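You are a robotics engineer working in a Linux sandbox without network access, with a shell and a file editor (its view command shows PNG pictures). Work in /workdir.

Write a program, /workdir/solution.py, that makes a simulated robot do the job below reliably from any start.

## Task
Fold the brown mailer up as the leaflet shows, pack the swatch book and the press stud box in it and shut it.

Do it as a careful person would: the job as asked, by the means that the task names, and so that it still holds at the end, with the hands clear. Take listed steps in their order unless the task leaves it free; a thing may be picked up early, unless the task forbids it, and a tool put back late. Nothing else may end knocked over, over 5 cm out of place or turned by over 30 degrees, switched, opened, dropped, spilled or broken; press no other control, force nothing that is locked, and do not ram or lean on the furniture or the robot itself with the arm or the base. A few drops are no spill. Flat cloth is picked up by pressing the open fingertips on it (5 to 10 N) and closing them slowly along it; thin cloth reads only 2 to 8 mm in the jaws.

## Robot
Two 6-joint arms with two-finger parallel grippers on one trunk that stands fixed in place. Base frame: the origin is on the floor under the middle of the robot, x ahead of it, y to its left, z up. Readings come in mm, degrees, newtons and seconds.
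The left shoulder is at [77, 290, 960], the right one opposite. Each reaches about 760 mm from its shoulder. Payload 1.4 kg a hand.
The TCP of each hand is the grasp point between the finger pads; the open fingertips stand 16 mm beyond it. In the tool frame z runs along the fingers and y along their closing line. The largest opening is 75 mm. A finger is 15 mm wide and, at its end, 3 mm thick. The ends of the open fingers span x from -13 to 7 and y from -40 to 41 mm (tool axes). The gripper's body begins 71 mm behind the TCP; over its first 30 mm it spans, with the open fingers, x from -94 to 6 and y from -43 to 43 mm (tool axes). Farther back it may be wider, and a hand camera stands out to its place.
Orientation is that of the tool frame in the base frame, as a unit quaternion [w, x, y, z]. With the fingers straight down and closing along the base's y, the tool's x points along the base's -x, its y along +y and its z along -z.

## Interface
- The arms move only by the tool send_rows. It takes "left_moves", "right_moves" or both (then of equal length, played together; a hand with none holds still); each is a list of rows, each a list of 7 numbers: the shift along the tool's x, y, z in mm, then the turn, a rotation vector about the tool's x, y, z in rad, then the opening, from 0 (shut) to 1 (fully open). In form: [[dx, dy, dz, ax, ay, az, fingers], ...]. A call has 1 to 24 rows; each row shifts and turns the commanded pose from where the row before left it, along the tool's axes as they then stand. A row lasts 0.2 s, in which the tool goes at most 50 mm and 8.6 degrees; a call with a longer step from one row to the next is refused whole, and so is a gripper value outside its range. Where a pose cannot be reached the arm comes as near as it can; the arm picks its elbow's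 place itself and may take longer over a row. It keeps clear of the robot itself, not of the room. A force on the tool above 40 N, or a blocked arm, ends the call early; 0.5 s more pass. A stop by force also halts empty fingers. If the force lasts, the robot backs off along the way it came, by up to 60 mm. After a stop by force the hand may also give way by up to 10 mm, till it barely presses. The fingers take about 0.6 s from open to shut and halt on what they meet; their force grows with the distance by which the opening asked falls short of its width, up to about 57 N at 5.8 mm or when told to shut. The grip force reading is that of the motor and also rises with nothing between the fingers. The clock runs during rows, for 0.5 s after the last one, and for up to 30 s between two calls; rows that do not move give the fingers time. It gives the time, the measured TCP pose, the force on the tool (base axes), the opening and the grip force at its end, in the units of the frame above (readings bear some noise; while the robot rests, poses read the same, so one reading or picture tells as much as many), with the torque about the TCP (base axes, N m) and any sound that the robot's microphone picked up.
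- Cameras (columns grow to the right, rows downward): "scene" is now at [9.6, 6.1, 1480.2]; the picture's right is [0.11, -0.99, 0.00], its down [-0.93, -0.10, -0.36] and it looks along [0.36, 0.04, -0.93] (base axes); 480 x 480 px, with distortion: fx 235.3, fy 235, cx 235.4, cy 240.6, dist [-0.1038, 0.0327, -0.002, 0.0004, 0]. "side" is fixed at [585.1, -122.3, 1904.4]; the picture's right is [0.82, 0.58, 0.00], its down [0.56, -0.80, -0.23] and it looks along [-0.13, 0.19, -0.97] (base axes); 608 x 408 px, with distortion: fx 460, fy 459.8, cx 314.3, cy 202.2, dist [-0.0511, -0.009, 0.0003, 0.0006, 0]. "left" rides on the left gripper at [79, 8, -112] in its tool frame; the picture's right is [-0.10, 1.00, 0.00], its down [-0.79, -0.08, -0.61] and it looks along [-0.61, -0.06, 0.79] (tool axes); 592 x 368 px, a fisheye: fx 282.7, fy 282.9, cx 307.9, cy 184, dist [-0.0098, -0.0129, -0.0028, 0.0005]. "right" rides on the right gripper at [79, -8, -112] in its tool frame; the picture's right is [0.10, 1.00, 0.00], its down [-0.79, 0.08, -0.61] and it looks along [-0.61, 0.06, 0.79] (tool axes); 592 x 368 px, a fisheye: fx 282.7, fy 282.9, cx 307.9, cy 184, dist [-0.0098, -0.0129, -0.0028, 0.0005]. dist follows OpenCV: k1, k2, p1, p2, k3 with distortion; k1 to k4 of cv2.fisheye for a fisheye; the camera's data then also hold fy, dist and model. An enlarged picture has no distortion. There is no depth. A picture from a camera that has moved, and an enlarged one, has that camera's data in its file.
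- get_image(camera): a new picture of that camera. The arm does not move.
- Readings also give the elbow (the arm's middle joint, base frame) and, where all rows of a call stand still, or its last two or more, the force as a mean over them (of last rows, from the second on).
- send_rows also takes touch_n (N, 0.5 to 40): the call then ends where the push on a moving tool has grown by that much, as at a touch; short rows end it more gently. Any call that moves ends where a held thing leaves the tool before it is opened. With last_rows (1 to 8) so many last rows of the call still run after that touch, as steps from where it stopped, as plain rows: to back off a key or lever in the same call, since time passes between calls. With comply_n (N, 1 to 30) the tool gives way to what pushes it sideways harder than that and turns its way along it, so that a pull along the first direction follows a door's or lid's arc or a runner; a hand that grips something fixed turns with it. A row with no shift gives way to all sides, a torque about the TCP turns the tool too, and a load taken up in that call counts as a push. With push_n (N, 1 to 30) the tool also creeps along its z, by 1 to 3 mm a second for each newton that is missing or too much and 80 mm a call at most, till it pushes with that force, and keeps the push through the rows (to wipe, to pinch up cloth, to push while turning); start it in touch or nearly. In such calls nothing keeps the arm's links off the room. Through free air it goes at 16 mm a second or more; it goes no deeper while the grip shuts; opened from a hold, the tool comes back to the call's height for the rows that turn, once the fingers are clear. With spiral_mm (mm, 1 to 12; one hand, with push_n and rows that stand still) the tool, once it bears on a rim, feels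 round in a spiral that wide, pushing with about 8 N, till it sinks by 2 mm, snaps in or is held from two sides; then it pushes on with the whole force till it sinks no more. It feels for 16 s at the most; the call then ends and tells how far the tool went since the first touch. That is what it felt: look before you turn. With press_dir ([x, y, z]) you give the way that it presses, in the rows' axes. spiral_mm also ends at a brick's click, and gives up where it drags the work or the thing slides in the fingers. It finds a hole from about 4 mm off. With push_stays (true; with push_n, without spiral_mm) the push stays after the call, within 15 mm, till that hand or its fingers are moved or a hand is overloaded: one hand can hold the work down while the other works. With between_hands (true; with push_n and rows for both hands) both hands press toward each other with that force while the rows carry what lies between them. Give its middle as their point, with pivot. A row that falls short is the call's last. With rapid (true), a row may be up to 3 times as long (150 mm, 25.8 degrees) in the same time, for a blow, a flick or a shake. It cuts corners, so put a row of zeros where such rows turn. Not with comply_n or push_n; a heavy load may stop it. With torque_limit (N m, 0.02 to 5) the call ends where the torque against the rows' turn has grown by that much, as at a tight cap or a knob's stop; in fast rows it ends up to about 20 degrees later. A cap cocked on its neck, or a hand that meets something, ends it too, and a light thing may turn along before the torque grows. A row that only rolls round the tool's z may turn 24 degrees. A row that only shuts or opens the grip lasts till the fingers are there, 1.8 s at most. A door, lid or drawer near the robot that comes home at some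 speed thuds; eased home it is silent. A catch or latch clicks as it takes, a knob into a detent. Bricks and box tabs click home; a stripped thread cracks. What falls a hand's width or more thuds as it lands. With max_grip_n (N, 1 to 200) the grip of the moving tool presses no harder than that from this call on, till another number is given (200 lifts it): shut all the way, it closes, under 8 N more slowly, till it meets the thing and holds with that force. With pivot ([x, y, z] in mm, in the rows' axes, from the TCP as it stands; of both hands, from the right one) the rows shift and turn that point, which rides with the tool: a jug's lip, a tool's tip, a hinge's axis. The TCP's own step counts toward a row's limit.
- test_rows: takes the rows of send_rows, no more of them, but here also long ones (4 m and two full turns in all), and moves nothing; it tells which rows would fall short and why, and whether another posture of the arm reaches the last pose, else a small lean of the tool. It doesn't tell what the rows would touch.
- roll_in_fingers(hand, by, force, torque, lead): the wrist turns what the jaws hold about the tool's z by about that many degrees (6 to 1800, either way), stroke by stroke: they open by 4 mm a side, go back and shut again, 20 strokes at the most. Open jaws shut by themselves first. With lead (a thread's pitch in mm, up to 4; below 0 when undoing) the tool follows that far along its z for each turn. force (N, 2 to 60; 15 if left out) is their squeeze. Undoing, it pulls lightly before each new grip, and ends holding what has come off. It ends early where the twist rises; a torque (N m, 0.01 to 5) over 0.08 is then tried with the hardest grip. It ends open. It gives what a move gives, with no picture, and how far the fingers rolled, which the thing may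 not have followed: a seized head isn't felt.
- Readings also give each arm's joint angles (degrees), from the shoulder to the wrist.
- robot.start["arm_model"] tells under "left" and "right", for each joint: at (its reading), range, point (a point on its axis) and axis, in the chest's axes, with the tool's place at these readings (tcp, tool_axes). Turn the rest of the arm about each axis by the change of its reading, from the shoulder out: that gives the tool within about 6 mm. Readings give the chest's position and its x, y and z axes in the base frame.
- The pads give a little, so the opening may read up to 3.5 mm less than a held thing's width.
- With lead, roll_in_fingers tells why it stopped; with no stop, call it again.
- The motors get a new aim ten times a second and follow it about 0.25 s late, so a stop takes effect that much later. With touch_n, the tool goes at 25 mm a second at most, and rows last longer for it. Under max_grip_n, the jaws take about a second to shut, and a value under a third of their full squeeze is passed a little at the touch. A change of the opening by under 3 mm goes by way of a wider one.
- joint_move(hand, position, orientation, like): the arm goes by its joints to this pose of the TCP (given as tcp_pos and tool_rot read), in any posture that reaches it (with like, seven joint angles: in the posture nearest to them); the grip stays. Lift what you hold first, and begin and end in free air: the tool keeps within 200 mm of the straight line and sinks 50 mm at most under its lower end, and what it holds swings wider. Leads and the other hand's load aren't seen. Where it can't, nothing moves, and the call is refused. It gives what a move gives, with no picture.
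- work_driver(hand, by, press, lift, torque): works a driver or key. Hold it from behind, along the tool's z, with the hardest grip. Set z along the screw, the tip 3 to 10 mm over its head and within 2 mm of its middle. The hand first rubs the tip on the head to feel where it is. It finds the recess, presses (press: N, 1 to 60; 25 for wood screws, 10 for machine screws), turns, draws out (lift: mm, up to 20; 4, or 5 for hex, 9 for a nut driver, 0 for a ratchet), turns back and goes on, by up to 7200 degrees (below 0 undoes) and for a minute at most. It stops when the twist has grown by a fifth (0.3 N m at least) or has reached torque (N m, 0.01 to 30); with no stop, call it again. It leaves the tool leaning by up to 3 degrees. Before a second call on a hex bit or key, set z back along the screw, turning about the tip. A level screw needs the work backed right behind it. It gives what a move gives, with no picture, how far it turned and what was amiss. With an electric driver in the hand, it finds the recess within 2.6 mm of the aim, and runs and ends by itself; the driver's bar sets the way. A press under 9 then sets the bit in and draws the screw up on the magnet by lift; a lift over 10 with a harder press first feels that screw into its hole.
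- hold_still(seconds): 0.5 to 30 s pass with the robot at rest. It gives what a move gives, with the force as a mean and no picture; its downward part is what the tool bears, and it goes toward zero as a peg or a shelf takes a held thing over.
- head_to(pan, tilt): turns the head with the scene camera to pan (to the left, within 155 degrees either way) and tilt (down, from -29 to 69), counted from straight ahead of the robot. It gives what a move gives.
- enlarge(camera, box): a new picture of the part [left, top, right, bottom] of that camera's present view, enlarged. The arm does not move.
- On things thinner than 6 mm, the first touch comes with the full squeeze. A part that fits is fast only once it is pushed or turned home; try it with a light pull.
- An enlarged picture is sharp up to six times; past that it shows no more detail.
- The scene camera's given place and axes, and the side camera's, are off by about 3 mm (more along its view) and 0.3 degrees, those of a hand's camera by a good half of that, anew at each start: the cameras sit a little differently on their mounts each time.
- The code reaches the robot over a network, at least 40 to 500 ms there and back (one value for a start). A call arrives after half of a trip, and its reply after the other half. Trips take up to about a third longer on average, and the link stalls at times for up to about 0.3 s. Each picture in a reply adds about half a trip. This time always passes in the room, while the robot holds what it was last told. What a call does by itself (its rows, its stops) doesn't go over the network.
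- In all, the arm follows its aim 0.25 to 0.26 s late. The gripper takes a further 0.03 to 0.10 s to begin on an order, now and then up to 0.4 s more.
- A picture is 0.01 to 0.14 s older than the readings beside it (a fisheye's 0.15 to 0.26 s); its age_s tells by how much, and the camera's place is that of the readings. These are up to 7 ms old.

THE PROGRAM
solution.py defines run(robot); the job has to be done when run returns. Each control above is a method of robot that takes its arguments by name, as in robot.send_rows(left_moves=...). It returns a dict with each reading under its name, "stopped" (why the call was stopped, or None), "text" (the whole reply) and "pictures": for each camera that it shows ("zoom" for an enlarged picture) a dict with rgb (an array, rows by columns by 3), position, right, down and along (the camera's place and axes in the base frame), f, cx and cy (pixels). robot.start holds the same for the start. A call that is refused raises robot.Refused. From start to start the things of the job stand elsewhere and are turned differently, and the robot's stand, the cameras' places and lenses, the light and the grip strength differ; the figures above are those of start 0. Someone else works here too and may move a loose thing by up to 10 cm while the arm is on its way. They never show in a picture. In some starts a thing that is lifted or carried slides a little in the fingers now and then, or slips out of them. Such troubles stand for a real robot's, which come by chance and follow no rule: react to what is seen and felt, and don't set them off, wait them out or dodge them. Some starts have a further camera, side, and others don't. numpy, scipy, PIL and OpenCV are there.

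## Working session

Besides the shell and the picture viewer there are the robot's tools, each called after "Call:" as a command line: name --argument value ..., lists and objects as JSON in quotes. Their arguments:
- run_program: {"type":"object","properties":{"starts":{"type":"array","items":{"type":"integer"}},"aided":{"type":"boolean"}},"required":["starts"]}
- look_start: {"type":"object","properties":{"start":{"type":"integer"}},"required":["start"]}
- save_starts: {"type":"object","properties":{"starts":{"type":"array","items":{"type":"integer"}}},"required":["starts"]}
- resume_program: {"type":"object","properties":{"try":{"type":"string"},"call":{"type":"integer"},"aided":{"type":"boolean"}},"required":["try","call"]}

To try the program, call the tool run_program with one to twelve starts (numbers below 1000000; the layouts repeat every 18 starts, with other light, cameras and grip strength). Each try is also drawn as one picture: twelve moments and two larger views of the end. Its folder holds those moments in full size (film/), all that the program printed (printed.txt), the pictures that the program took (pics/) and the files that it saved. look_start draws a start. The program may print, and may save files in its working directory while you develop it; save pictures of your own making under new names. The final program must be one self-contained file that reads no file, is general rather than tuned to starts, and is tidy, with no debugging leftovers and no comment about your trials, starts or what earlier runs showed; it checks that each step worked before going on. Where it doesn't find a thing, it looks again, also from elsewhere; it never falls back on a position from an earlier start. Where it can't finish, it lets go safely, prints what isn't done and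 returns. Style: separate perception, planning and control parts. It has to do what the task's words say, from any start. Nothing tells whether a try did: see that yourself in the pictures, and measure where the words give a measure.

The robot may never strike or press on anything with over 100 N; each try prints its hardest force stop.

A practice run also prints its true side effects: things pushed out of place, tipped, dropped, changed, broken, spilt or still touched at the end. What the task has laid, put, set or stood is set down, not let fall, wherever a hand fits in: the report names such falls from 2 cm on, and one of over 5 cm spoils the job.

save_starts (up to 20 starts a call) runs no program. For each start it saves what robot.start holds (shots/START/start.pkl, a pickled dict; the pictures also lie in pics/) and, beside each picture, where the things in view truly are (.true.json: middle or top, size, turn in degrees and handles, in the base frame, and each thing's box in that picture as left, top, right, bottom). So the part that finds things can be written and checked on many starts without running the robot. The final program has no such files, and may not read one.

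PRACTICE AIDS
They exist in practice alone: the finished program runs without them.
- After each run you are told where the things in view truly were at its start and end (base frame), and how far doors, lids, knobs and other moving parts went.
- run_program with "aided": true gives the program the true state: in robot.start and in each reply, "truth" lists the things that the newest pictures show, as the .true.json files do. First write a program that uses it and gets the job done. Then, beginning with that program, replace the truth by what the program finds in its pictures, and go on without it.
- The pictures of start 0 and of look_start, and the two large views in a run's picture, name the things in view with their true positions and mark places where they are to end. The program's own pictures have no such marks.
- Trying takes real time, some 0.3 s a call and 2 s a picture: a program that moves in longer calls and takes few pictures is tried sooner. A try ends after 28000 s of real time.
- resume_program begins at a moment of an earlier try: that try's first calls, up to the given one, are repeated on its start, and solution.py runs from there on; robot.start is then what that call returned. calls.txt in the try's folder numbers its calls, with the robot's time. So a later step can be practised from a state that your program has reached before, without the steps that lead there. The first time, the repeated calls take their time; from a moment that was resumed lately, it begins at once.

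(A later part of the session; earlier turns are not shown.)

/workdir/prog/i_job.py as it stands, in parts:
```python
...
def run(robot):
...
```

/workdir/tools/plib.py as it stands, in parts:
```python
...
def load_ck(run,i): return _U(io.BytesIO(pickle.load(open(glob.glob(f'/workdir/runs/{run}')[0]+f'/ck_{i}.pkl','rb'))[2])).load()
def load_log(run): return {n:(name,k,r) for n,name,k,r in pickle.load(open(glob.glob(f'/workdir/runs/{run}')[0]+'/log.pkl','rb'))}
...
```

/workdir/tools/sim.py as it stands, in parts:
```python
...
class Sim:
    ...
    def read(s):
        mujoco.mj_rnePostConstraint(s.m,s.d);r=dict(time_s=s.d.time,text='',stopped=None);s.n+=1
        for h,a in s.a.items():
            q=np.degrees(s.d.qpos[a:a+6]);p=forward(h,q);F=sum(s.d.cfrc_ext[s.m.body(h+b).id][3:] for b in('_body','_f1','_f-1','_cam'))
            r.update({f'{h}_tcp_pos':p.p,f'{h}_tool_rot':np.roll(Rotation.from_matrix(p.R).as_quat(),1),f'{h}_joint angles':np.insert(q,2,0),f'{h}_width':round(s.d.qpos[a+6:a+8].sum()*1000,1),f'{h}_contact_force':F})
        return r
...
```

```bash
cd /workdir && sed -n '/^JOINT_LOW/,/^class ArmErrors/p' prog/a_model.py; cat > /tmp/t4.py <<'E'
exec(open('/workdir/tools/plib.py').read())
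for run,ns in(('046_start27',(127,128,129,130,150,151,152,172,173,174)),('046_start31',(130,131,152,153,154)),('046_start28',(147,148))):
    L=load_log(run)
    for n in ns: r=L[n][2];print(run[-2:],n,r['right_joint angles'],r['right_tcp_pos'],r['right_moment'],len(L[n][1].get('right_moves',[])),r['time_s'])
print(load_ck('046_start27',2).right.errors.params,load_ck('046_start31',2).right.errors.params)
E
python3 /tmp/t4.py
```

```text
JOINT_LOW = vec(-148, -88, 2, -88, 2, -118)
JOINT_HIGH = vec(173, 118, 175, 88, 178, 118)
UPPER_ARM, FOREARM, WRIST = 264.0, vec(-60, 0, 245), 74.0
WRIST_TO_TCP = vec(44, 0, 166.3)
TIP = vec(0, 0, 16)
FULL_OPENING = 75.0
SERVO_GIVE = np.degrees(1 / vec(80, 80, 80, 10, 10, 10))   # degrees per N m, seen in the readings
LINK_GIVE = vec(0.05, 0.05, 0.07, 0.65, 0.6, 0.5)          # degrees per N m, not seen in them


def arm_base(hand):
    return vec(60, 300 * SIDE[hand], 960)


def arm_chain(hand, q):
    """Points on the six joint axes, the axes, and the tool's pose."""
    s = SIDE[hand]
    R1 = rz(-s * q[0])
    R2 = R1 @ ry(q[1])
    R3 = R2 @ ry(q[2])
    R4 = R3 @ ry(q[3])
    R6 = R4 @ rx(-s * (q[4] - 90)) @ rz(-s * q[5])
    points = np.cumsum([arm_base(hand), 20 * R1[:, 0], UPPER_ARM * R2[:, 2], R3 @ FOREARM,
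                        WRIST * R4[:, 2], np.zeros(3)], axis=0)
    axes = np.array([-s * EZ, R1[:, 1], R1[:, 1], R1[:, 1], -s * R4[:, 0], -s * R6[:, 2]])
    return points, axes, Pose(points[5] + R6 @ WRIST_TO_TCP, R6)


def forward(hand, q):
    return arm_chain(hand, q)[2]


def inverse(hand, pose):
    """Joint angles for a tool pose, and how far inside the arm's limits it lies."""
    s = SIDE[hand]
    w = pose.p - pose.R @ WRIST_TO_TCP - arm_base(hand)
    azimuth = atan2(w[1], w[0])
    M = rz(-azimuth) @ pose.R
    swing = np.degrees(np.arcsin(np.clip(-M[1, 2], -1, 1)))
    pitch = atan2(M[0, 2], M[2, 2]) % 360
    roll = atan2(M[1, 0], M[1, 1])
    r = np.hypot(w[0], w[1]) - 20 - WRIST * sin(pitch)
    z = w[2] - WRIST * cos(pitch)
    fore = np.linalg.norm(FOREARM)
    bend = np.degrees(np.arccos(np.clip((r * r + z * z - UPPER_ARM ** 2 - fore ** 2) / (2 * UPPER_ARM * fore), -1, 1)))
    shoulder = atan2(r, z) - atan2(fore * sin(bend), UPPER_ARM + fore * cos(bend))
    elbow = bend + atan2(-FOREARM[0], FOREARM[2])
    q = vec(-s * azimuth, shoulder, elbow, pitch - shoulder - elbow, 90 - s * swing, -s * roll)
    return q, min((q - JOINT_LOW).min(), (JOINT_HIGH - q).min(), (UPPER_ARM + fore - np.hypot(r, z)) / 2)


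def weight_torques(hand, q):
    points, axes, tool = arm_chain(hand, q)
    centres = np.array([(points[1] + points[2]) / 2, (points[2] + points[3]) / 2, points[4], points[5],
                        tool((-40, 0, -90))])
    weights = -9.81 * vec(1.47, 0.98, 0.47, 0.4, 0.6)
    levers = np.array([(weights[max(j - 1, 0):, None] * (centres[max(j - 1, 0):] - points[j])).sum(0)
                       for j in range(6)])
    return (axes[:, 0] * levers[:, 1] - axes[:, 1] * levers[:, 0]) / 1000


def push_torques(hand, q, force, at=TIP):
    points, axes, tool = arm_chain(hand, q)
    return np.cross(axes, tool(at) - points) @ force / 1000


class ArmErrors:
27 127 [18.8, 69.1, 0.0, 46.8, 67.8, 95.6, 11.4] [492.7, -160.7, 764.1] [0.02, 0.03, -0.01] 6 251.3
27 128 [19.9, 70.8, 0.0, 45.0, 68.2, 94.9, 12.6] [490.8, -149.1, 757.6] [-0.01, -0.01, 0.0] 8 253.5
27 129 [24.3, 82.5, 0.0, 20.8, 88.7, 105.5, 17.6] [477.0, -146.4, 772.7] [-0.05, 0.01, 0.0] 10 256.1Traceback (most recent call last):
  File "/tmp/t4.py", line 4, in <module>
    for n in ns: r=L[n][2];print(run[-2:],n,r['right_joint angles'],r['right_tcp_pos'],r['right_moment'],len(L[n][1].get('right_moves',[])),r['time_s'])
                                            ~^^^^^^^^^^^^^^^^^^^^^^
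KeyError: 'right_joint angles'
```

```bash
cd /workdir && sed -i 's/129,130,150/129,150/' /tmp/t4.py; python3 /tmp/t4.py | tail -15; sed -n '/^class ArmErrors/,/^# ----/p' prog/a_model.py
```

```text
27 129 [24.3, 82.5, 0.0, 20.8, 88.7, 105.5, 17.6] [477.0, -146.4, 772.7] [-0.05, 0.01, 0.0] 10 256.1
27 150 [-1.9, 73.4, 0.0, 55.7, -4.4, 31.1, 59.0] [658.1, -157.4, 836.2] [-0.04, 0.03, -0.06] 13 299.3
27 151 [3.7, 98.7, 0.0, 20.0, 26.2, 39.9, 52.6] [640.2, -112.1, 714.0] [0.04, -0.01, -0.01] 6 301.1
27 152 [7.8, 96.6, 0.0, 18.1, 17.2, 44.3, 58.1] [670.5, -69.8, 755.1] [-0.01, 0.01, -0.01] 9 303.3
27 172 [-2.9, 67.3, 0.0, 70.0, -13.5, 32.6, 60.9] [638.4, -168.0, 831.7] [-0.05, 0.03, -0.01] 18 352.0
27 173 [3.5, 81.3, 0.0, 48.2, 4.6, 43.3, 55.2] [657.1, -117.6, 759.8] [0.01, -0.01, 0.02] 5 353.6
27 174 [9.0, 77.4, 0.0, 53.4, -1.6, 48.0, 61.5] [652.8, -64.6, 778.5] [0.01, 0.02, 0.05] 8 355.9
31 130 [19.7, 72.4, 0.0, 41.8, 68.7, 93.0, 15.1] [497.1, -140.7, 756.2] [-0.1, -0.02, -0.02] 8 295.9
31 131 [25.4, 77.0, 0.0, 26.8, 79.5, 100.2, 21.1] [494.7, -108.8, 781.6] [0.01, -0.02, 0.04] 11 299.0
31 152 [-1.8, 73.5, 0.0, 55.7, -6.5, 29.9, 61.3] [658.2, -155.0, 842.6] [0.01, 0.01, -0.02] 13 349.1
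31 153 [3.6, 95.3, 0.0, 23.0, 18.0, 37.3, 56.1] [659.0, -108.1, 749.9] [-0.88, -0.33, -0.7] 6 351.1
31 154 [9.8, 88.7, 0.0, 30.2, 10.4, 45.5, 61.6] [668.1, -48.1, 779.8] [0.0, -0.07, 0.03] 9 354.0
28 147 [19.2, 63.6, 0.0, 58.7, 57.4, 94.1, 15.3] [489.2, -151.1, 756.0] [0.02, -0.03, 0.03] 8 289.6
28 148 [24.8, 68.2, 0.0, 43.9, 70.3, 101.7, 21.3] [488.6, -121.9, 783.2] [0.05, 0.01, 0.01] 10 292.1
[-0.1  0.6 -1.2 -1.9  0.2  1.1 -4.2 -2.   5.6  0.1 -1.1 -0.2  1.4  0.1 -1.   0.3 -0.  -0. ] [ 0.4  0.3 -0.3 -1.2  2.1 -0.3 -2.7 -0.9  6.5  0.1 -1.   0.2 -2.7  0.6  2.6 -0.  -0.2  0. ]
class ArmErrors:
    """Maps joint readings to the true poses of the tool and of its camera.

    The parameters are the joints' zero offsets, the error of the arm's
    mounting and the error of the camera's mounting.
    """

    EXPECTED = np.r_[np.zeros(6), 0, 0, 5, 0, -0.9, 0, np.zeros(6)]
    SPREAD = np.r_[1, 1, 1, 3, 3, 3, 8, 8, 8, 0.4, 0.4, 1, 1.8, 1.8, 1.8, 0.2, 0.2, 0.2]
    WORK_CENTRE = vec(400, 0, 800)

    def __init__(self, hand, params=None):
        self.hand = hand
        self.params = self.EXPECTED if params is None else params
        self.stand = turn_about(self.WORK_CENTRE, from_rotvec(self.params[9:12])).shifted(self.params[6:9])
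        s = SIDE[hand]
        self.camera = Pose((79, 7.8 * s, -112.2), rz(5.6 * s) @ ry(-37.7) @ rz(90)).nudged(self.params[12:])

    def tool(self, q, slack=0.0, force=None):
        """`slack` is the way the first joint last turned; `force` is what the tool exerts."""
        torque = weight_torques(self.hand, q)
        if force is not None:
            torque = torque - push_torques(self.hand, q, force)
        play = vec(0, 0.02, 0.02, 0.08, 0.08, 0) * np.tanh(torque / 0.05)
        play[0] = -0.14 * slack
        return self.stand @ forward(self.hand, q + self.params[:6] + LINK_GIVE * torque + play)

    def joints(self, pose, force=None):
        """Joint readings that put the tool at a true pose, and their margin to the limits."""
        q, margin = inverse(self.hand, self.stand.inv() @ pose)
        torque = weight_torques(self.hand, q)
        if force is not None:
            torque = torque - push_torques(self.hand, q, force)
        play = vec(0, 0.02, 0.02, 0.08, 0.08, 0) * np.tanh(torque / 0.05)
        q = q - self.params[:6] - LINK_GIVE * torque - play
        return q, min(margin + 2, (q - JOINT_LOW).min(), (JOINT_HIGH - q).min())


def tool_axes(yaw, lean=0.0, toward=0.0):
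    """Fingers down with their sloping edge facing `yaw`, then pointed `lean` degrees toward `toward`."""
    return rz(toward) @ ry(-lean) @ rz(yaw - toward) @ np.diag([-1.0, 1.0, -1.0])


def tool_at(point, R, at=TIP):
    """The tool pose that has its own point `at` on `point`."""
    return Pose(np.asarray(point, float) - R @ at, R)


# ---- mailer -----------------------------------------------------------------
```

```bash
cd /workdir; ls; wc -l prog/*.py
```

```text
bak
exp
pics
prog
runs
shots
solution.py
src
start0
tools
  431 prog/a_model.py
  200 prog/b_see.py
  140 prog/c_track.py
   79 prog/d_room.py
   78 prog/e_watch.py
  158 prog/f_plan.py
  421 prog/g_folds.py
  218 prog/h_ctl.py
  392 prog/i_job.py
 2117 total
## ctx4
028: ear press on ear tops slid off (fragile; dropped). walk_under arc to 70 OK (o=64 -> rest 30). Ideas: F) overbend F,B to 140 + hold (rest~81) and roll over anyway; H) other hand pinches BOTH its ears at X=0 with light grip and strokes down.
tools/sim.py = my own offline mujoco surrogate (dev only, never in solution).
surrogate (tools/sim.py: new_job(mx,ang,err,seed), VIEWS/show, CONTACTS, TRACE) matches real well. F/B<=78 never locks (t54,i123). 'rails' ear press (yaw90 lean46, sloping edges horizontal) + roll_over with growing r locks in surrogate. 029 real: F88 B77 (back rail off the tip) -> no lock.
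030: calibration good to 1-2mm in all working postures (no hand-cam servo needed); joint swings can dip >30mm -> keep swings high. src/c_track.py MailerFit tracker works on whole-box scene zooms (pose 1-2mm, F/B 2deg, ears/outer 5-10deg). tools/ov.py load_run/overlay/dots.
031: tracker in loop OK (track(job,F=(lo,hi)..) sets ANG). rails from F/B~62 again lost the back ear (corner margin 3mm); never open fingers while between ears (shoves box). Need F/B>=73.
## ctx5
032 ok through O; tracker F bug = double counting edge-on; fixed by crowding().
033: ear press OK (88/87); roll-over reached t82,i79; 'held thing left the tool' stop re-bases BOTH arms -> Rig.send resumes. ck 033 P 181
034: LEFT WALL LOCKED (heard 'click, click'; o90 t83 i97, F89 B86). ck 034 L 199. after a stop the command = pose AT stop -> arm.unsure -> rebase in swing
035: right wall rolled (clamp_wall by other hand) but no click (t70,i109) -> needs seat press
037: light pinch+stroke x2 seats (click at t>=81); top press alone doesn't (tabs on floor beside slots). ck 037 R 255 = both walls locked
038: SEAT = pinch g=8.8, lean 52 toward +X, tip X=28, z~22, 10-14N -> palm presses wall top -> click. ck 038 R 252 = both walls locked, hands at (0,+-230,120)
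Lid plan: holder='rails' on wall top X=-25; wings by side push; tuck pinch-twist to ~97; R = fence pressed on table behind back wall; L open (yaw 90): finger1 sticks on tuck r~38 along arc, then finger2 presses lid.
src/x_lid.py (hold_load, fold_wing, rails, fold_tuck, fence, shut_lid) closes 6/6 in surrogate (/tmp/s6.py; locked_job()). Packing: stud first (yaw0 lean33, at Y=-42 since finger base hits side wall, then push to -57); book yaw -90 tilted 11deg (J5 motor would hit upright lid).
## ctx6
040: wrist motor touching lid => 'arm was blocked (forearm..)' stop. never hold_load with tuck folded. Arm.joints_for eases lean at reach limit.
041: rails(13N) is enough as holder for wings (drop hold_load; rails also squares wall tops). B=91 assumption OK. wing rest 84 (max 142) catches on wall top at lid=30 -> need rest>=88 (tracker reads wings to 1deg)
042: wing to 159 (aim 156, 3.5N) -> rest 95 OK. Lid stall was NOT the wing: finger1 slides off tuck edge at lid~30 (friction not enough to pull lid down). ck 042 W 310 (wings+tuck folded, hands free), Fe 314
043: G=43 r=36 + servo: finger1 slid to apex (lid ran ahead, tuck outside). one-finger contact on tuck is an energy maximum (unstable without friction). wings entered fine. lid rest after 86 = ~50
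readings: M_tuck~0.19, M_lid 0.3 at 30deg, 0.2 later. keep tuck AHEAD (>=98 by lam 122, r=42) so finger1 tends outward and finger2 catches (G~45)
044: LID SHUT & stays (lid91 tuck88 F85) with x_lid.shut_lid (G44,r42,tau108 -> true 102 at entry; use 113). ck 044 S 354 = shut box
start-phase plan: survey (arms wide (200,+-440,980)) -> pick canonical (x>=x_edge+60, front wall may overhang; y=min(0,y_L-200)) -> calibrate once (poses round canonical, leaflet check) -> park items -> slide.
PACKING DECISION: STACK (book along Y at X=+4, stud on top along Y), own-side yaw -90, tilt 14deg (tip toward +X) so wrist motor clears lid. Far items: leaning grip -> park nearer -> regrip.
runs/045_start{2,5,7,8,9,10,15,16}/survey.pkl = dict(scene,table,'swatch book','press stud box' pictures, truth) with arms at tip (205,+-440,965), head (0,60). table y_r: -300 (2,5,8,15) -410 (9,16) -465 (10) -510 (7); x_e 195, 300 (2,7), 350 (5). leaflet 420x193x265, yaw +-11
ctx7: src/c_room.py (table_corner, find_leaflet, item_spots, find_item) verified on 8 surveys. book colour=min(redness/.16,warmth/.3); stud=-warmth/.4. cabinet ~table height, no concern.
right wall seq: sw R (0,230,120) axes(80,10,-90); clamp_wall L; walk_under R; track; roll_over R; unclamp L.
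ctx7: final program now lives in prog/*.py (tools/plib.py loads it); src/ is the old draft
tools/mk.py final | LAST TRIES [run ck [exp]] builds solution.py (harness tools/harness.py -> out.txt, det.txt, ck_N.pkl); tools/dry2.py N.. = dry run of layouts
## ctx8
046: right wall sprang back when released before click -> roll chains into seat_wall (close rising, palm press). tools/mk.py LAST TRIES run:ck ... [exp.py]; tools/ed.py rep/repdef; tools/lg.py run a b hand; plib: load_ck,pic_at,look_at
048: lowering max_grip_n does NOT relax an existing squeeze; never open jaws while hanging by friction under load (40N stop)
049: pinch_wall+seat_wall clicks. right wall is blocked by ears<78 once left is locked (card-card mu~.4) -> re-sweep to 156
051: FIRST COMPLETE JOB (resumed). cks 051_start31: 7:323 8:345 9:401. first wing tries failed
```

```bash
cd /workdir; cat prog/a_model.py
```

```text
"""Folds a roll-end mailer with two arms, packs two things in it and shuts it.

Units are mm, degrees and newtons.  The mailer's own frame has its origin on
the table under the middle of the floor panel, X toward the lid, Y to the left
and Z up.
"""
import re
from types import SimpleNamespace

import cv2
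import numpy as np
from scipy.optimize import least_squares, minimize
from scipy.spatial import ConvexHull
from scipy.spatial.transform import Rotation


class Failure(Exception):
    """A step of the job could not be done."""


# =============================================================================
# Models: geometry, the arms and the mailer
# =============================================================================

EX, EY, EZ = np.eye(3)
SIDE = {"left": 1, "right": -1}
TABLE_Z = 740.0


def vec(*values):
    return np.array(values, float)


def unit(v):
    return v / (np.linalg.norm(v, axis=-1, keepdims=True) + 1e-12)


def cos(angle):
    return np.cos(np.radians(angle))


def sin(angle):
    return np.sin(np.radians(angle))


def atan2(y, x):
    return np.degrees(np.arctan2(y, x))


def wrap(angle, period=360.0):
    return (angle + period / 2) % period - period / 2


def ramp(x, table):
    """Interpolates in a table {x: value}, and holds its end values."""
    return np.interp(x, list(table), list(table.values()))


def flat(outline):
    return np.pad(np.asarray(outline, float), ((0, 0), (0, 1)))


def rx(angle):
    c, s = cos(angle), sin(angle)
    return np.array([[1, 0, 0], [0, c, -s], [0, s, c]])


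def ry(angle):
    c, s = cos(angle), sin(angle)
    return np.array([[c, 0, s], [0, 1, 0], [-s, 0, c]])


def rz(angle):
    c, s = cos(angle), sin(angle)
    return np.array([[c, -s, 0], [s, c, 0], [0, 0, 1]])


def from_rotvec(v):
    return cv2.Rodrigues(np.radians(np.asarray(v, float)))[0]


def to_rotvec(R):
    return np.degrees(Rotation.from_matrix(R).as_rotvec())


class Pose:
    """A rigid placement: `a @ b` chains two, `a(points)` maps points."""

    def __init__(self, p=(0, 0, 0), R=None):
        self.p = np.asarray(p, float)
        self.R = np.eye(3) if R is None else R

    def __matmul__(self, other):
        return Pose(self(other.p), self.R @ other.R)

    def __call__(self, points):
        return np.asarray(points, float) @ self.R.T + self.p

    def inv(self):
        return Pose(-self.R.T @ self.p, self.R.T)

    def nudged(self, x):
        """Shifted by x[:3] and turned on the spot by x[3:], in outer axes."""
        return Pose(self.p + x[:3], from_rotvec(x[3:6]) @ self.R)

    def minus(self, other):
        return np.r_[self.p - other.p, to_rotvec(self.R @ other.R.T)]

    def shifted(self, by):
        return Pose(self.p + by, self.R)

    @property
    def heading(self):
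        return atan2(self.R[1, 0], self.R[0, 0])


def on_table(x, y, heading):
    return Pose((x, y, TABLE_Z), rz(heading))


def turn_about(point, R):
    point = np.asarray(point, float)
    return Pose(point - R @ point, R)


# ---- arms -------------------------------------------------------------------

JOINT_LOW = vec(-148, -88, 2, -88, 2, -118)
JOINT_HIGH = vec(173, 118, 175, 88, 178, 118)
UPPER_ARM, FOREARM, WRIST = 264.0, vec(-60, 0, 245), 74.0
WRIST_TO_TCP = vec(44, 0, 166.3)
TIP = vec(0, 0, 16)
FULL_OPENING = 75.0
SERVO_GIVE = np.degrees(1 / vec(80, 80, 80, 10, 10, 10))   # degrees per N m, seen in the readings
LINK_GIVE = vec(0.05, 0.05, 0.07, 0.65, 0.6, 0.5)          # degrees per N m, not seen in them


def arm_base(hand):
    return vec(60, 300 * SIDE[hand], 960)


def arm_chain(hand, q):
    """Points on the six joint axes, the axes, and the tool's pose."""
    s = SIDE[hand]
    R1 = rz(-s * q[0])
    R2 = R1 @ ry(q[1])
    R3 = R2 @ ry(q[2])
    R4 = R3 @ ry(q[3])
    R6 = R4 @ rx(-s * (q[4] - 90)) @ rz(-s * q[5])
    points = np.cumsum([arm_base(hand), 20 * R1[:, 0], UPPER_ARM * R2[:, 2], R3 @ FOREARM,
                        WRIST * R4[:, 2], np.zeros(3)], axis=0)
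    axes = np.array([-s * EZ, R1[:, 1], R1[:, 1], R1[:, 1], -s * R4[:, 0], -s * R6[:, 2]])
    return points, axes, Pose(points[5] + R6 @ WRIST_TO_TCP, R6)


def forward(hand, q):
    return arm_chain(hand, q)[2]


def inverse(hand, pose):
    """Joint angles for a tool pose, and how far inside the arm's limits it lies."""
    s = SIDE[hand]
    w = pose.p - pose.R @ WRIST_TO_TCP - arm_base(hand)
    azimuth = atan2(w[1], w[0])
    M = rz(-azimuth) @ pose.R
    swing = np.degrees(np.arcsin(np.clip(-M[1, 2], -1, 1)))
    pitch = atan2(M[0, 2], M[2, 2]) % 360
    roll = atan2(M[1, 0], M[1, 1])
    r = np.hypot(w[0], w[1]) - 20 - WRIST * sin(pitch)
    z = w[2] - WRIST * cos(pitch)
    fore = np.linalg.norm(FOREARM)
    bend = np.degrees(np.arccos(np.clip((r * r + z * z - UPPER_ARM ** 2 - fore ** 2) / (2 * UPPER_ARM * fore), -1, 1)))
    shoulder = atan2(r, z) - atan2(fore * sin(bend), UPPER_ARM + fore * cos(bend))
    elbow = bend + atan2(-FOREARM[0], FOREARM[2])
    q = vec(-s * azimuth, shoulder, elbow, pitch - shoulder - elbow, 90 - s * swing, -s * roll)
    return q, min((q - JOINT_LOW).min(), (JOINT_HIGH - q).min(), (UPPER_ARM + fore - np.hypot(r, z)) / 2)


def weight_torques(hand, q):
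    points, axes, tool = arm_chain(hand, q)
    centres = np.array([(points[1] + points[2]) / 2, (points[2] + points[3]) / 2, points[4], points[5],
                        tool((-40, 0, -90))])
    weights = -9.81 * vec(1.47, 0.98, 0.47, 0.4, 0.6)
    levers = np.array([(weights[max(j - 1, 0):, None] * (centres[max(j - 1, 0):] - points[j])).sum(0)
                       for j in range(6)])
    return (axes[:, 0] * levers[:, 1] - axes[:, 1] * levers[:, 0]) / 1000


def push_torques(hand, q, force, at=TIP):
    points, axes, tool = arm_chain(hand, q)
    return np.cross(axes, tool(at) - points) @ force / 1000


class ArmErrors:
    """Maps joint readings to the true poses of the tool and of its camera.

    The parameters are the joints' zero offsets, the error of the arm's
    mounting and the error of the camera's mounting.
    """

    EXPECTED = np.r_[np.zeros(6), 0, 0, 5, 0, -0.9, 0, np.zeros(6)]
    SPREAD = np.r_[1, 1, 1, 3, 3, 3, 8, 8, 8, 0.4, 0.4, 1, 1.8, 1.8, 1.8, 0.2, 0.2, 0.2]
    WORK_CENTRE = vec(400, 0, 800)

    def __init__(self, hand, params=None):
        self.hand = hand
        self.params = self.EXPECTED if params is None else params
        self.stand = turn_about(self.WORK_CENTRE, from_rotvec(self.params[9:12])).shifted(self.params[6:9])
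        s = SIDE[hand]
        self.camera = Pose((79, 7.8 * s, -112.2), rz(5.6 * s) @ ry(-37.7) @ rz(90)).nudged(self.params[12:])

    def tool(self, q, slack=0.0, force=None):
        """`slack` is the way the first joint last turned; `force` is what the tool exerts."""
        torque = weight_torques(self.hand, q)
        if force is not None:
            torque = torque - push_torques(self.hand, q, force)
        play = vec(0, 0.02, 0.02, 0.08, 0.08, 0) * np.tanh(torque / 0.05)
        play[0] = -0.14 * slack
        return self.stand @ forward(self.hand, q + self.params[:6] + LINK_GIVE * torque + play)

    def joints(self, pose, force=None):
        """Joint readings that put the tool at a true pose, and their margin to the limits."""
        q, margin = inverse(self.hand, self.stand.inv() @ pose)
        torque = weight_torques(self.hand, q)
        if force is not None:
            torque = torque - push_torques(self.hand, q, force)
        play = vec(0, 0.02, 0.02, 0.08, 0.08, 0) * np.tanh(torque / 0.05)
        q = q - self.params[:6] - LINK_GIVE * torque - play
        return q, min(margin + 2, (q - JOINT_LOW).min(), (JOINT_HIGH - q).min())


def tool_axes(yaw, lean=0.0, toward=0.0):
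    """Fingers down with their sloping edge facing `yaw`, then pointed `lean` degrees toward `toward`."""
    return rz(toward) @ ry(-lean) @ rz(yaw - toward) @ np.diag([-1.0, 1.0, -1.0])


def tool_at(point, R, at=TIP):
    """The tool pose that has its own point `at` on `point`."""
    return Pose(np.asarray(point, float) - R @ at, R)


# ---- mailer -----------------------------------------------------------------

CARD = 2.9
HALF_OUTLINE = [
    (-120.3, 0), (-120.3, 11.5), (-120.3, 100.3), (-118.3, 100.5), (-116.5, 129), (-102, 155.2), (-66, 155.2),
    (-62, 151.5), (-60.5, 152), (-60.5, 164.5), (-56.7, 165), (-53.5, 230.7), (-44, 230.7), (-41, 233.4),
    (-22, 233.4), (-19, 230.7), (19, 230.7), (22, 233.4), (41, 233.4), (44, 230.7), (53.5, 230.7), (56.7, 165),
    (60.5, 164.5), (60.5, 152), (62, 151.5), (66, 155.2), (102, 155.2), (116.5, 129), (118.3, 100.5), (121.5, 95),
    (124.5, 103), (130, 113), (142, 125.5), (154, 134.5), (171, 144.7), (209.5, 144.7), (228.5, 93), (234.5, 92.5),
    (235.5, 88), (268, 88), (276.5, 86.3), (283.5, 81.5), (288.3, 74.5), (290, 66), (290, 0)]
OUTLINE = np.array(HALF_OUTLINE + [(x, -y) for x, y in HALF_OUTLINE[-2:0:-1]], float)
SLOT = vec((19, 94.5), (44, 94.5), (44, 99), (19, 99))


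def make_panels():
    """Each panel's parent, a point on its crease, the crease's axis, and its outline in the flat blank."""
    def both_halves(half):
        return np.array(half + [(x, -y) for x, y in half[::-1]], float)

    panels = {
        "floor": (None, None, None, both_halves([(-59, 103.3), (59, 103.3)])),
        "front": ("floor", (-59, 0), EY, both_halves([(-59, 100.3), (-120.3, 100.3), (-120.3, 11.5), (-111, 4)])),
        "back": ("floor", (59, 0), -EY, both_halves([(59, 100.3), (120, 100.3)])),
        "lid": ("back", (120, 0), -EY, both_halves([(120, 92.5), (234.3, 92.5)])),
        "tuck": ("lid", (234.3, 0), -EY, both_halves([(234.3, 88), (268, 88), (283.5, 81.5), (290, 66)]))}
    ear = np.array([(62, 100), (118.3, 100), (116.5, 129), (102, 155.2), (66, 155.2), (62, 151.5)])
    wing = np.array([(121.5, 91.6), (124.5, 103), (130, 113), (142, 125.5), (154, 134.5), (171, 144.7),
                     (209.5, 144.7), (228.5, 91.6)])
    for hand, s in SIDE.items():
        def strip(near, near_x, far, far_x):
            return vec((-near_x, near), (near_x, near), (far_x, far), (-far_x, far)) * (1, s)

        panels[f"{hand} front ear"] = ("front", (0, 100 * s), s * EX, ear * (-1, s))
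        panels[f"{hand} back ear"] = ("back", (0, 100 * s), s * EX, ear * (1, s))
        panels[f"{hand} wing"] = ("lid", (0, 91.6 * s), s * EX, wing * (1, s))
        panels[f"{hand} outer"] = ("floor", (0, 103.3 * s), s * EX, strip(103.3, 60.5, 164.3, 60.5))
        panels[f"{hand} top"] = (f"{hand} outer", (0, 164.3 * s), s * EX, strip(164.3, 56.7, 171, 56.5))
        panels[f"{hand} inner"] = (f"{hand} top", (0, 171 * s), s * EX, strip(171, 56.5, 230.7, 53.5))
    return panels


PANELS = make_panels()


def crease(name, angle):
    """The motion of a panel that folds by `angle` about its own crease."""
    _, point, axis, _ = PANELS[name]
    return turn_about((*point, CARD / 2), from_rotvec(axis * angle))


def folded(name, angles):
    """Maps points of a panel from the flat blank to where these fold angles put them."""
    if name == "floor":
        return Pose()
    return folded(PANELS[name][0], angles) @ crease(name, angles.get(name, 0))


def edge_samples(polygon, step=6.0):
    """Points along a flat polygon's longer edges, and the outward normals there."""
    polygon = np.asarray(polygon, float)
    following = np.roll(polygon, -1, axis=0)
    winding = np.sign((polygon[:, 0] * following[:, 1] - polygon[:, 1] * following[:, 0]).sum())
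    points, normals = [], []
    for a, b in zip(polygon, following):
        length = np.linalg.norm(b - a)
        if length < 8:
            continue
        along = (b - a) / length
        count = max(1, int((length - 4) / step))
        for distance in 2 + (np.arange(count) + 0.5) * (length - 4) / count:
            points.append([*(a + along * distance), 0])
            normals.append([winding * along[1], -winding * along[0], 0])
    return np.array(points), np.array(normals)


def solid(points):
    """The planes of the convex body round the points, padded to a fixed count."""
    planes = np.unique(ConvexHull(points).equations.round(4), axis=0)
    return np.resize(planes, (12, 4))


def placed_solid(planes, pose):
    normals = planes[:, :3] @ pose.R.T
    return np.c_[normals, planes[:, 3] - normals @ pose.p]


def block(low, high):
    return np.array([(x, y, z) for x in (low[0], high[0]) for y in (low[1], high[1]) for z in (low[2], high[2])], float)


def hand_solids(hand, pose, opening, margin=6.0):
    """Generous convex bodies round the fingers, the gripper, its camera, the wrist and the forearm."""
    m, half = margin, opening / 2
    parts = [[(x, k * y, z) for z, back, thick in ((16 + m, -7, 3), (-75, -100, 28))
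              for x in (back - m, 7 + m) for y in (half - m, half + thick + m)] for k in (1, -1)]
    parts += [block((-100 - m, -50 - m, -105 - m), (10 + m, 50 + m, -60)), block((-85, -42, -205), (5, 42, -100)),
              block((0, -16, -135), (68, 16, -103))]
    solids = [placed_solid(solid(np.array(part, float)), pose) for part in parts]
    joints, axes, _ = arm_chain(hand, inverse(hand, pose)[0])
    for a, b in ((joints[4], joints[4] + 100 * SIDE[hand] * axes[4]), (joints[4], joints[3]), (joints[3], joints[2])):
        along = Rotation.align_vectors([b - a, axes[3]], [EZ, EY], [np.inf, 1])[0].as_matrix()
        solids.append(placed_solid(solid(block((-42, -46, -25), (42, 46, np.linalg.norm(b - a) + 15))), Pose(a, along)))
    return solids + [placed_solid(solid(block((62, -30, -142), (104, 30, -98))), pose)]


def family(name):
    """A panel and all that hangs on it."""
    return [name] + [member for child in PANELS if PANELS[child][0] == name for member in family(child)]


def panel_edges(name):
    """Points on a panel's edges, on both its faces, their tangents, and the crease each lies on ('' if cut)."""
    points, normals = edge_samples(PANELS[name][3], 3.5 if "ear" in name else 6.0)
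    if name == "floor":
        slots = [edge_samples(SLOT * (x, y), 4.0) for x in (1, -1) for y in (1, -1)]
        points, normals = (np.vstack(part) for part in zip((points, normals), *slots))
    creases = np.full(len(points), "", object)
    for other, (parent, _, _, outline) in PANELS.items():
        if parent == name or other == PANELS[name][0]:
            joined = [cv2.pointPolygonTest(outline.astype(np.float32), tuple(p[:2]), False) > 0 for p in points + normals]
            creases[joined] = other if parent == name else name
    return np.r_[points, points + CARD * EZ], np.tile(np.cross(EZ, normals), (2, 1)), np.tile(creases, 2)


PANEL_EDGES = {name: panel_edges(name) for name in PANELS}
PANEL_SOLIDS = {name: solid([(x, y, z) for x, y in outline for z in (0, CARD)]) + (0, 0, 0, 0.15)
                for name, (_, _, _, outline) in PANELS.items()}


class Mailer:
    """Where the mailer lies and how far each of its creases is folded."""

    def __init__(self, pose, angles=None):
        self.pose = pose
        self.angles = {name: 0.0 for name in PANELS} | (angles or {})

    def __getitem__(self, name):
        return self.angles[name]

    def changed(self, angles=None, pose=None):
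        return Mailer(pose or self.pose, self.angles | (angles or {}))

    def panel(self, name):
        return self.pose @ folded(name, self.angles)

    def solids(self):
        return [placed_solid(PANEL_SOLIDS[name], self.panel(name)) for name in PANELS]

    def corners(self, names=PANELS):
        return np.vstack([self.panel(name)(flat(PANELS[name][3])) for name in names])


# ---- goods and surroundings -------------------------------------------------

TABLE_SIZE = vec(600, 1100)
ARM_PLATE = block((-200, -450, 850), (170, 450, 890))
LEAFLET_EDGE = vec(140, 0, 280)
LEAFLET = np.array([(x, y, z) for x, z in ((-100, -200), (193, -200), (193, 280), (140, 280)) for y in (0, 420)], float)


class Item:
    """A thing to be packed: a block with rounded corners, its origin under its middle and X along it."""

    def __init__(self, name, size, rounding, colour):
        self.name, self.size, self.colour = name, vec(*size), colour
        angles = np.array([quarter + a for quarter in range(0, 360, 90) for a in (1, 45, 89)])
        around = np.c_[cos(angles), sin(angles)]
        outline = np.sign(around) * (self.size[:2] / 2 - rounding) + rounding * around
        self.corners = np.r_[flat(outline), flat(outline) + size[2] * EZ]
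        self.foot = np.r_[flat(outline[1::3]), edge_samples(outline, 18)[0]]


class Room:
    """What stands fixed: the table, given by its near right corner, the leaflet stand and the arms' plate."""

    def __init__(self, corner, leaflet):
        self.corner = corner
        self.solids = [solid(ARM_PLATE)] + ([placed_solid(solid(LEAFLET), leaflet)] if leaflet else [])

    def gap(self, points, others=()):
        """About how far each point is from the nearest solid."""
        planes = np.array(self.solids + list(others))
        return (planes[..., :3] @ points.T + planes[..., 3:]).max(1).min(0)

    def arm_gap(self, hand, pose, others=()):
        """About how much room the gripper's body, its camera, the wrist and the forearm have."""
        joints, axes, _ = arm_chain(hand, inverse(hand, pose)[0])
        centres = np.r_[pose([(-25, 0, -85), (-65, 0, -85), (-44, 0, -150), (83, 0, -120)]),
                        [joints[4] + 70 * SIDE[hand] * axes[4], joints[3], (joints[3] + joints[2]) / 2]]
        return (self.gap(centres, others) - (45, 45, 38, 28, 36, 42, 38)).min()
```

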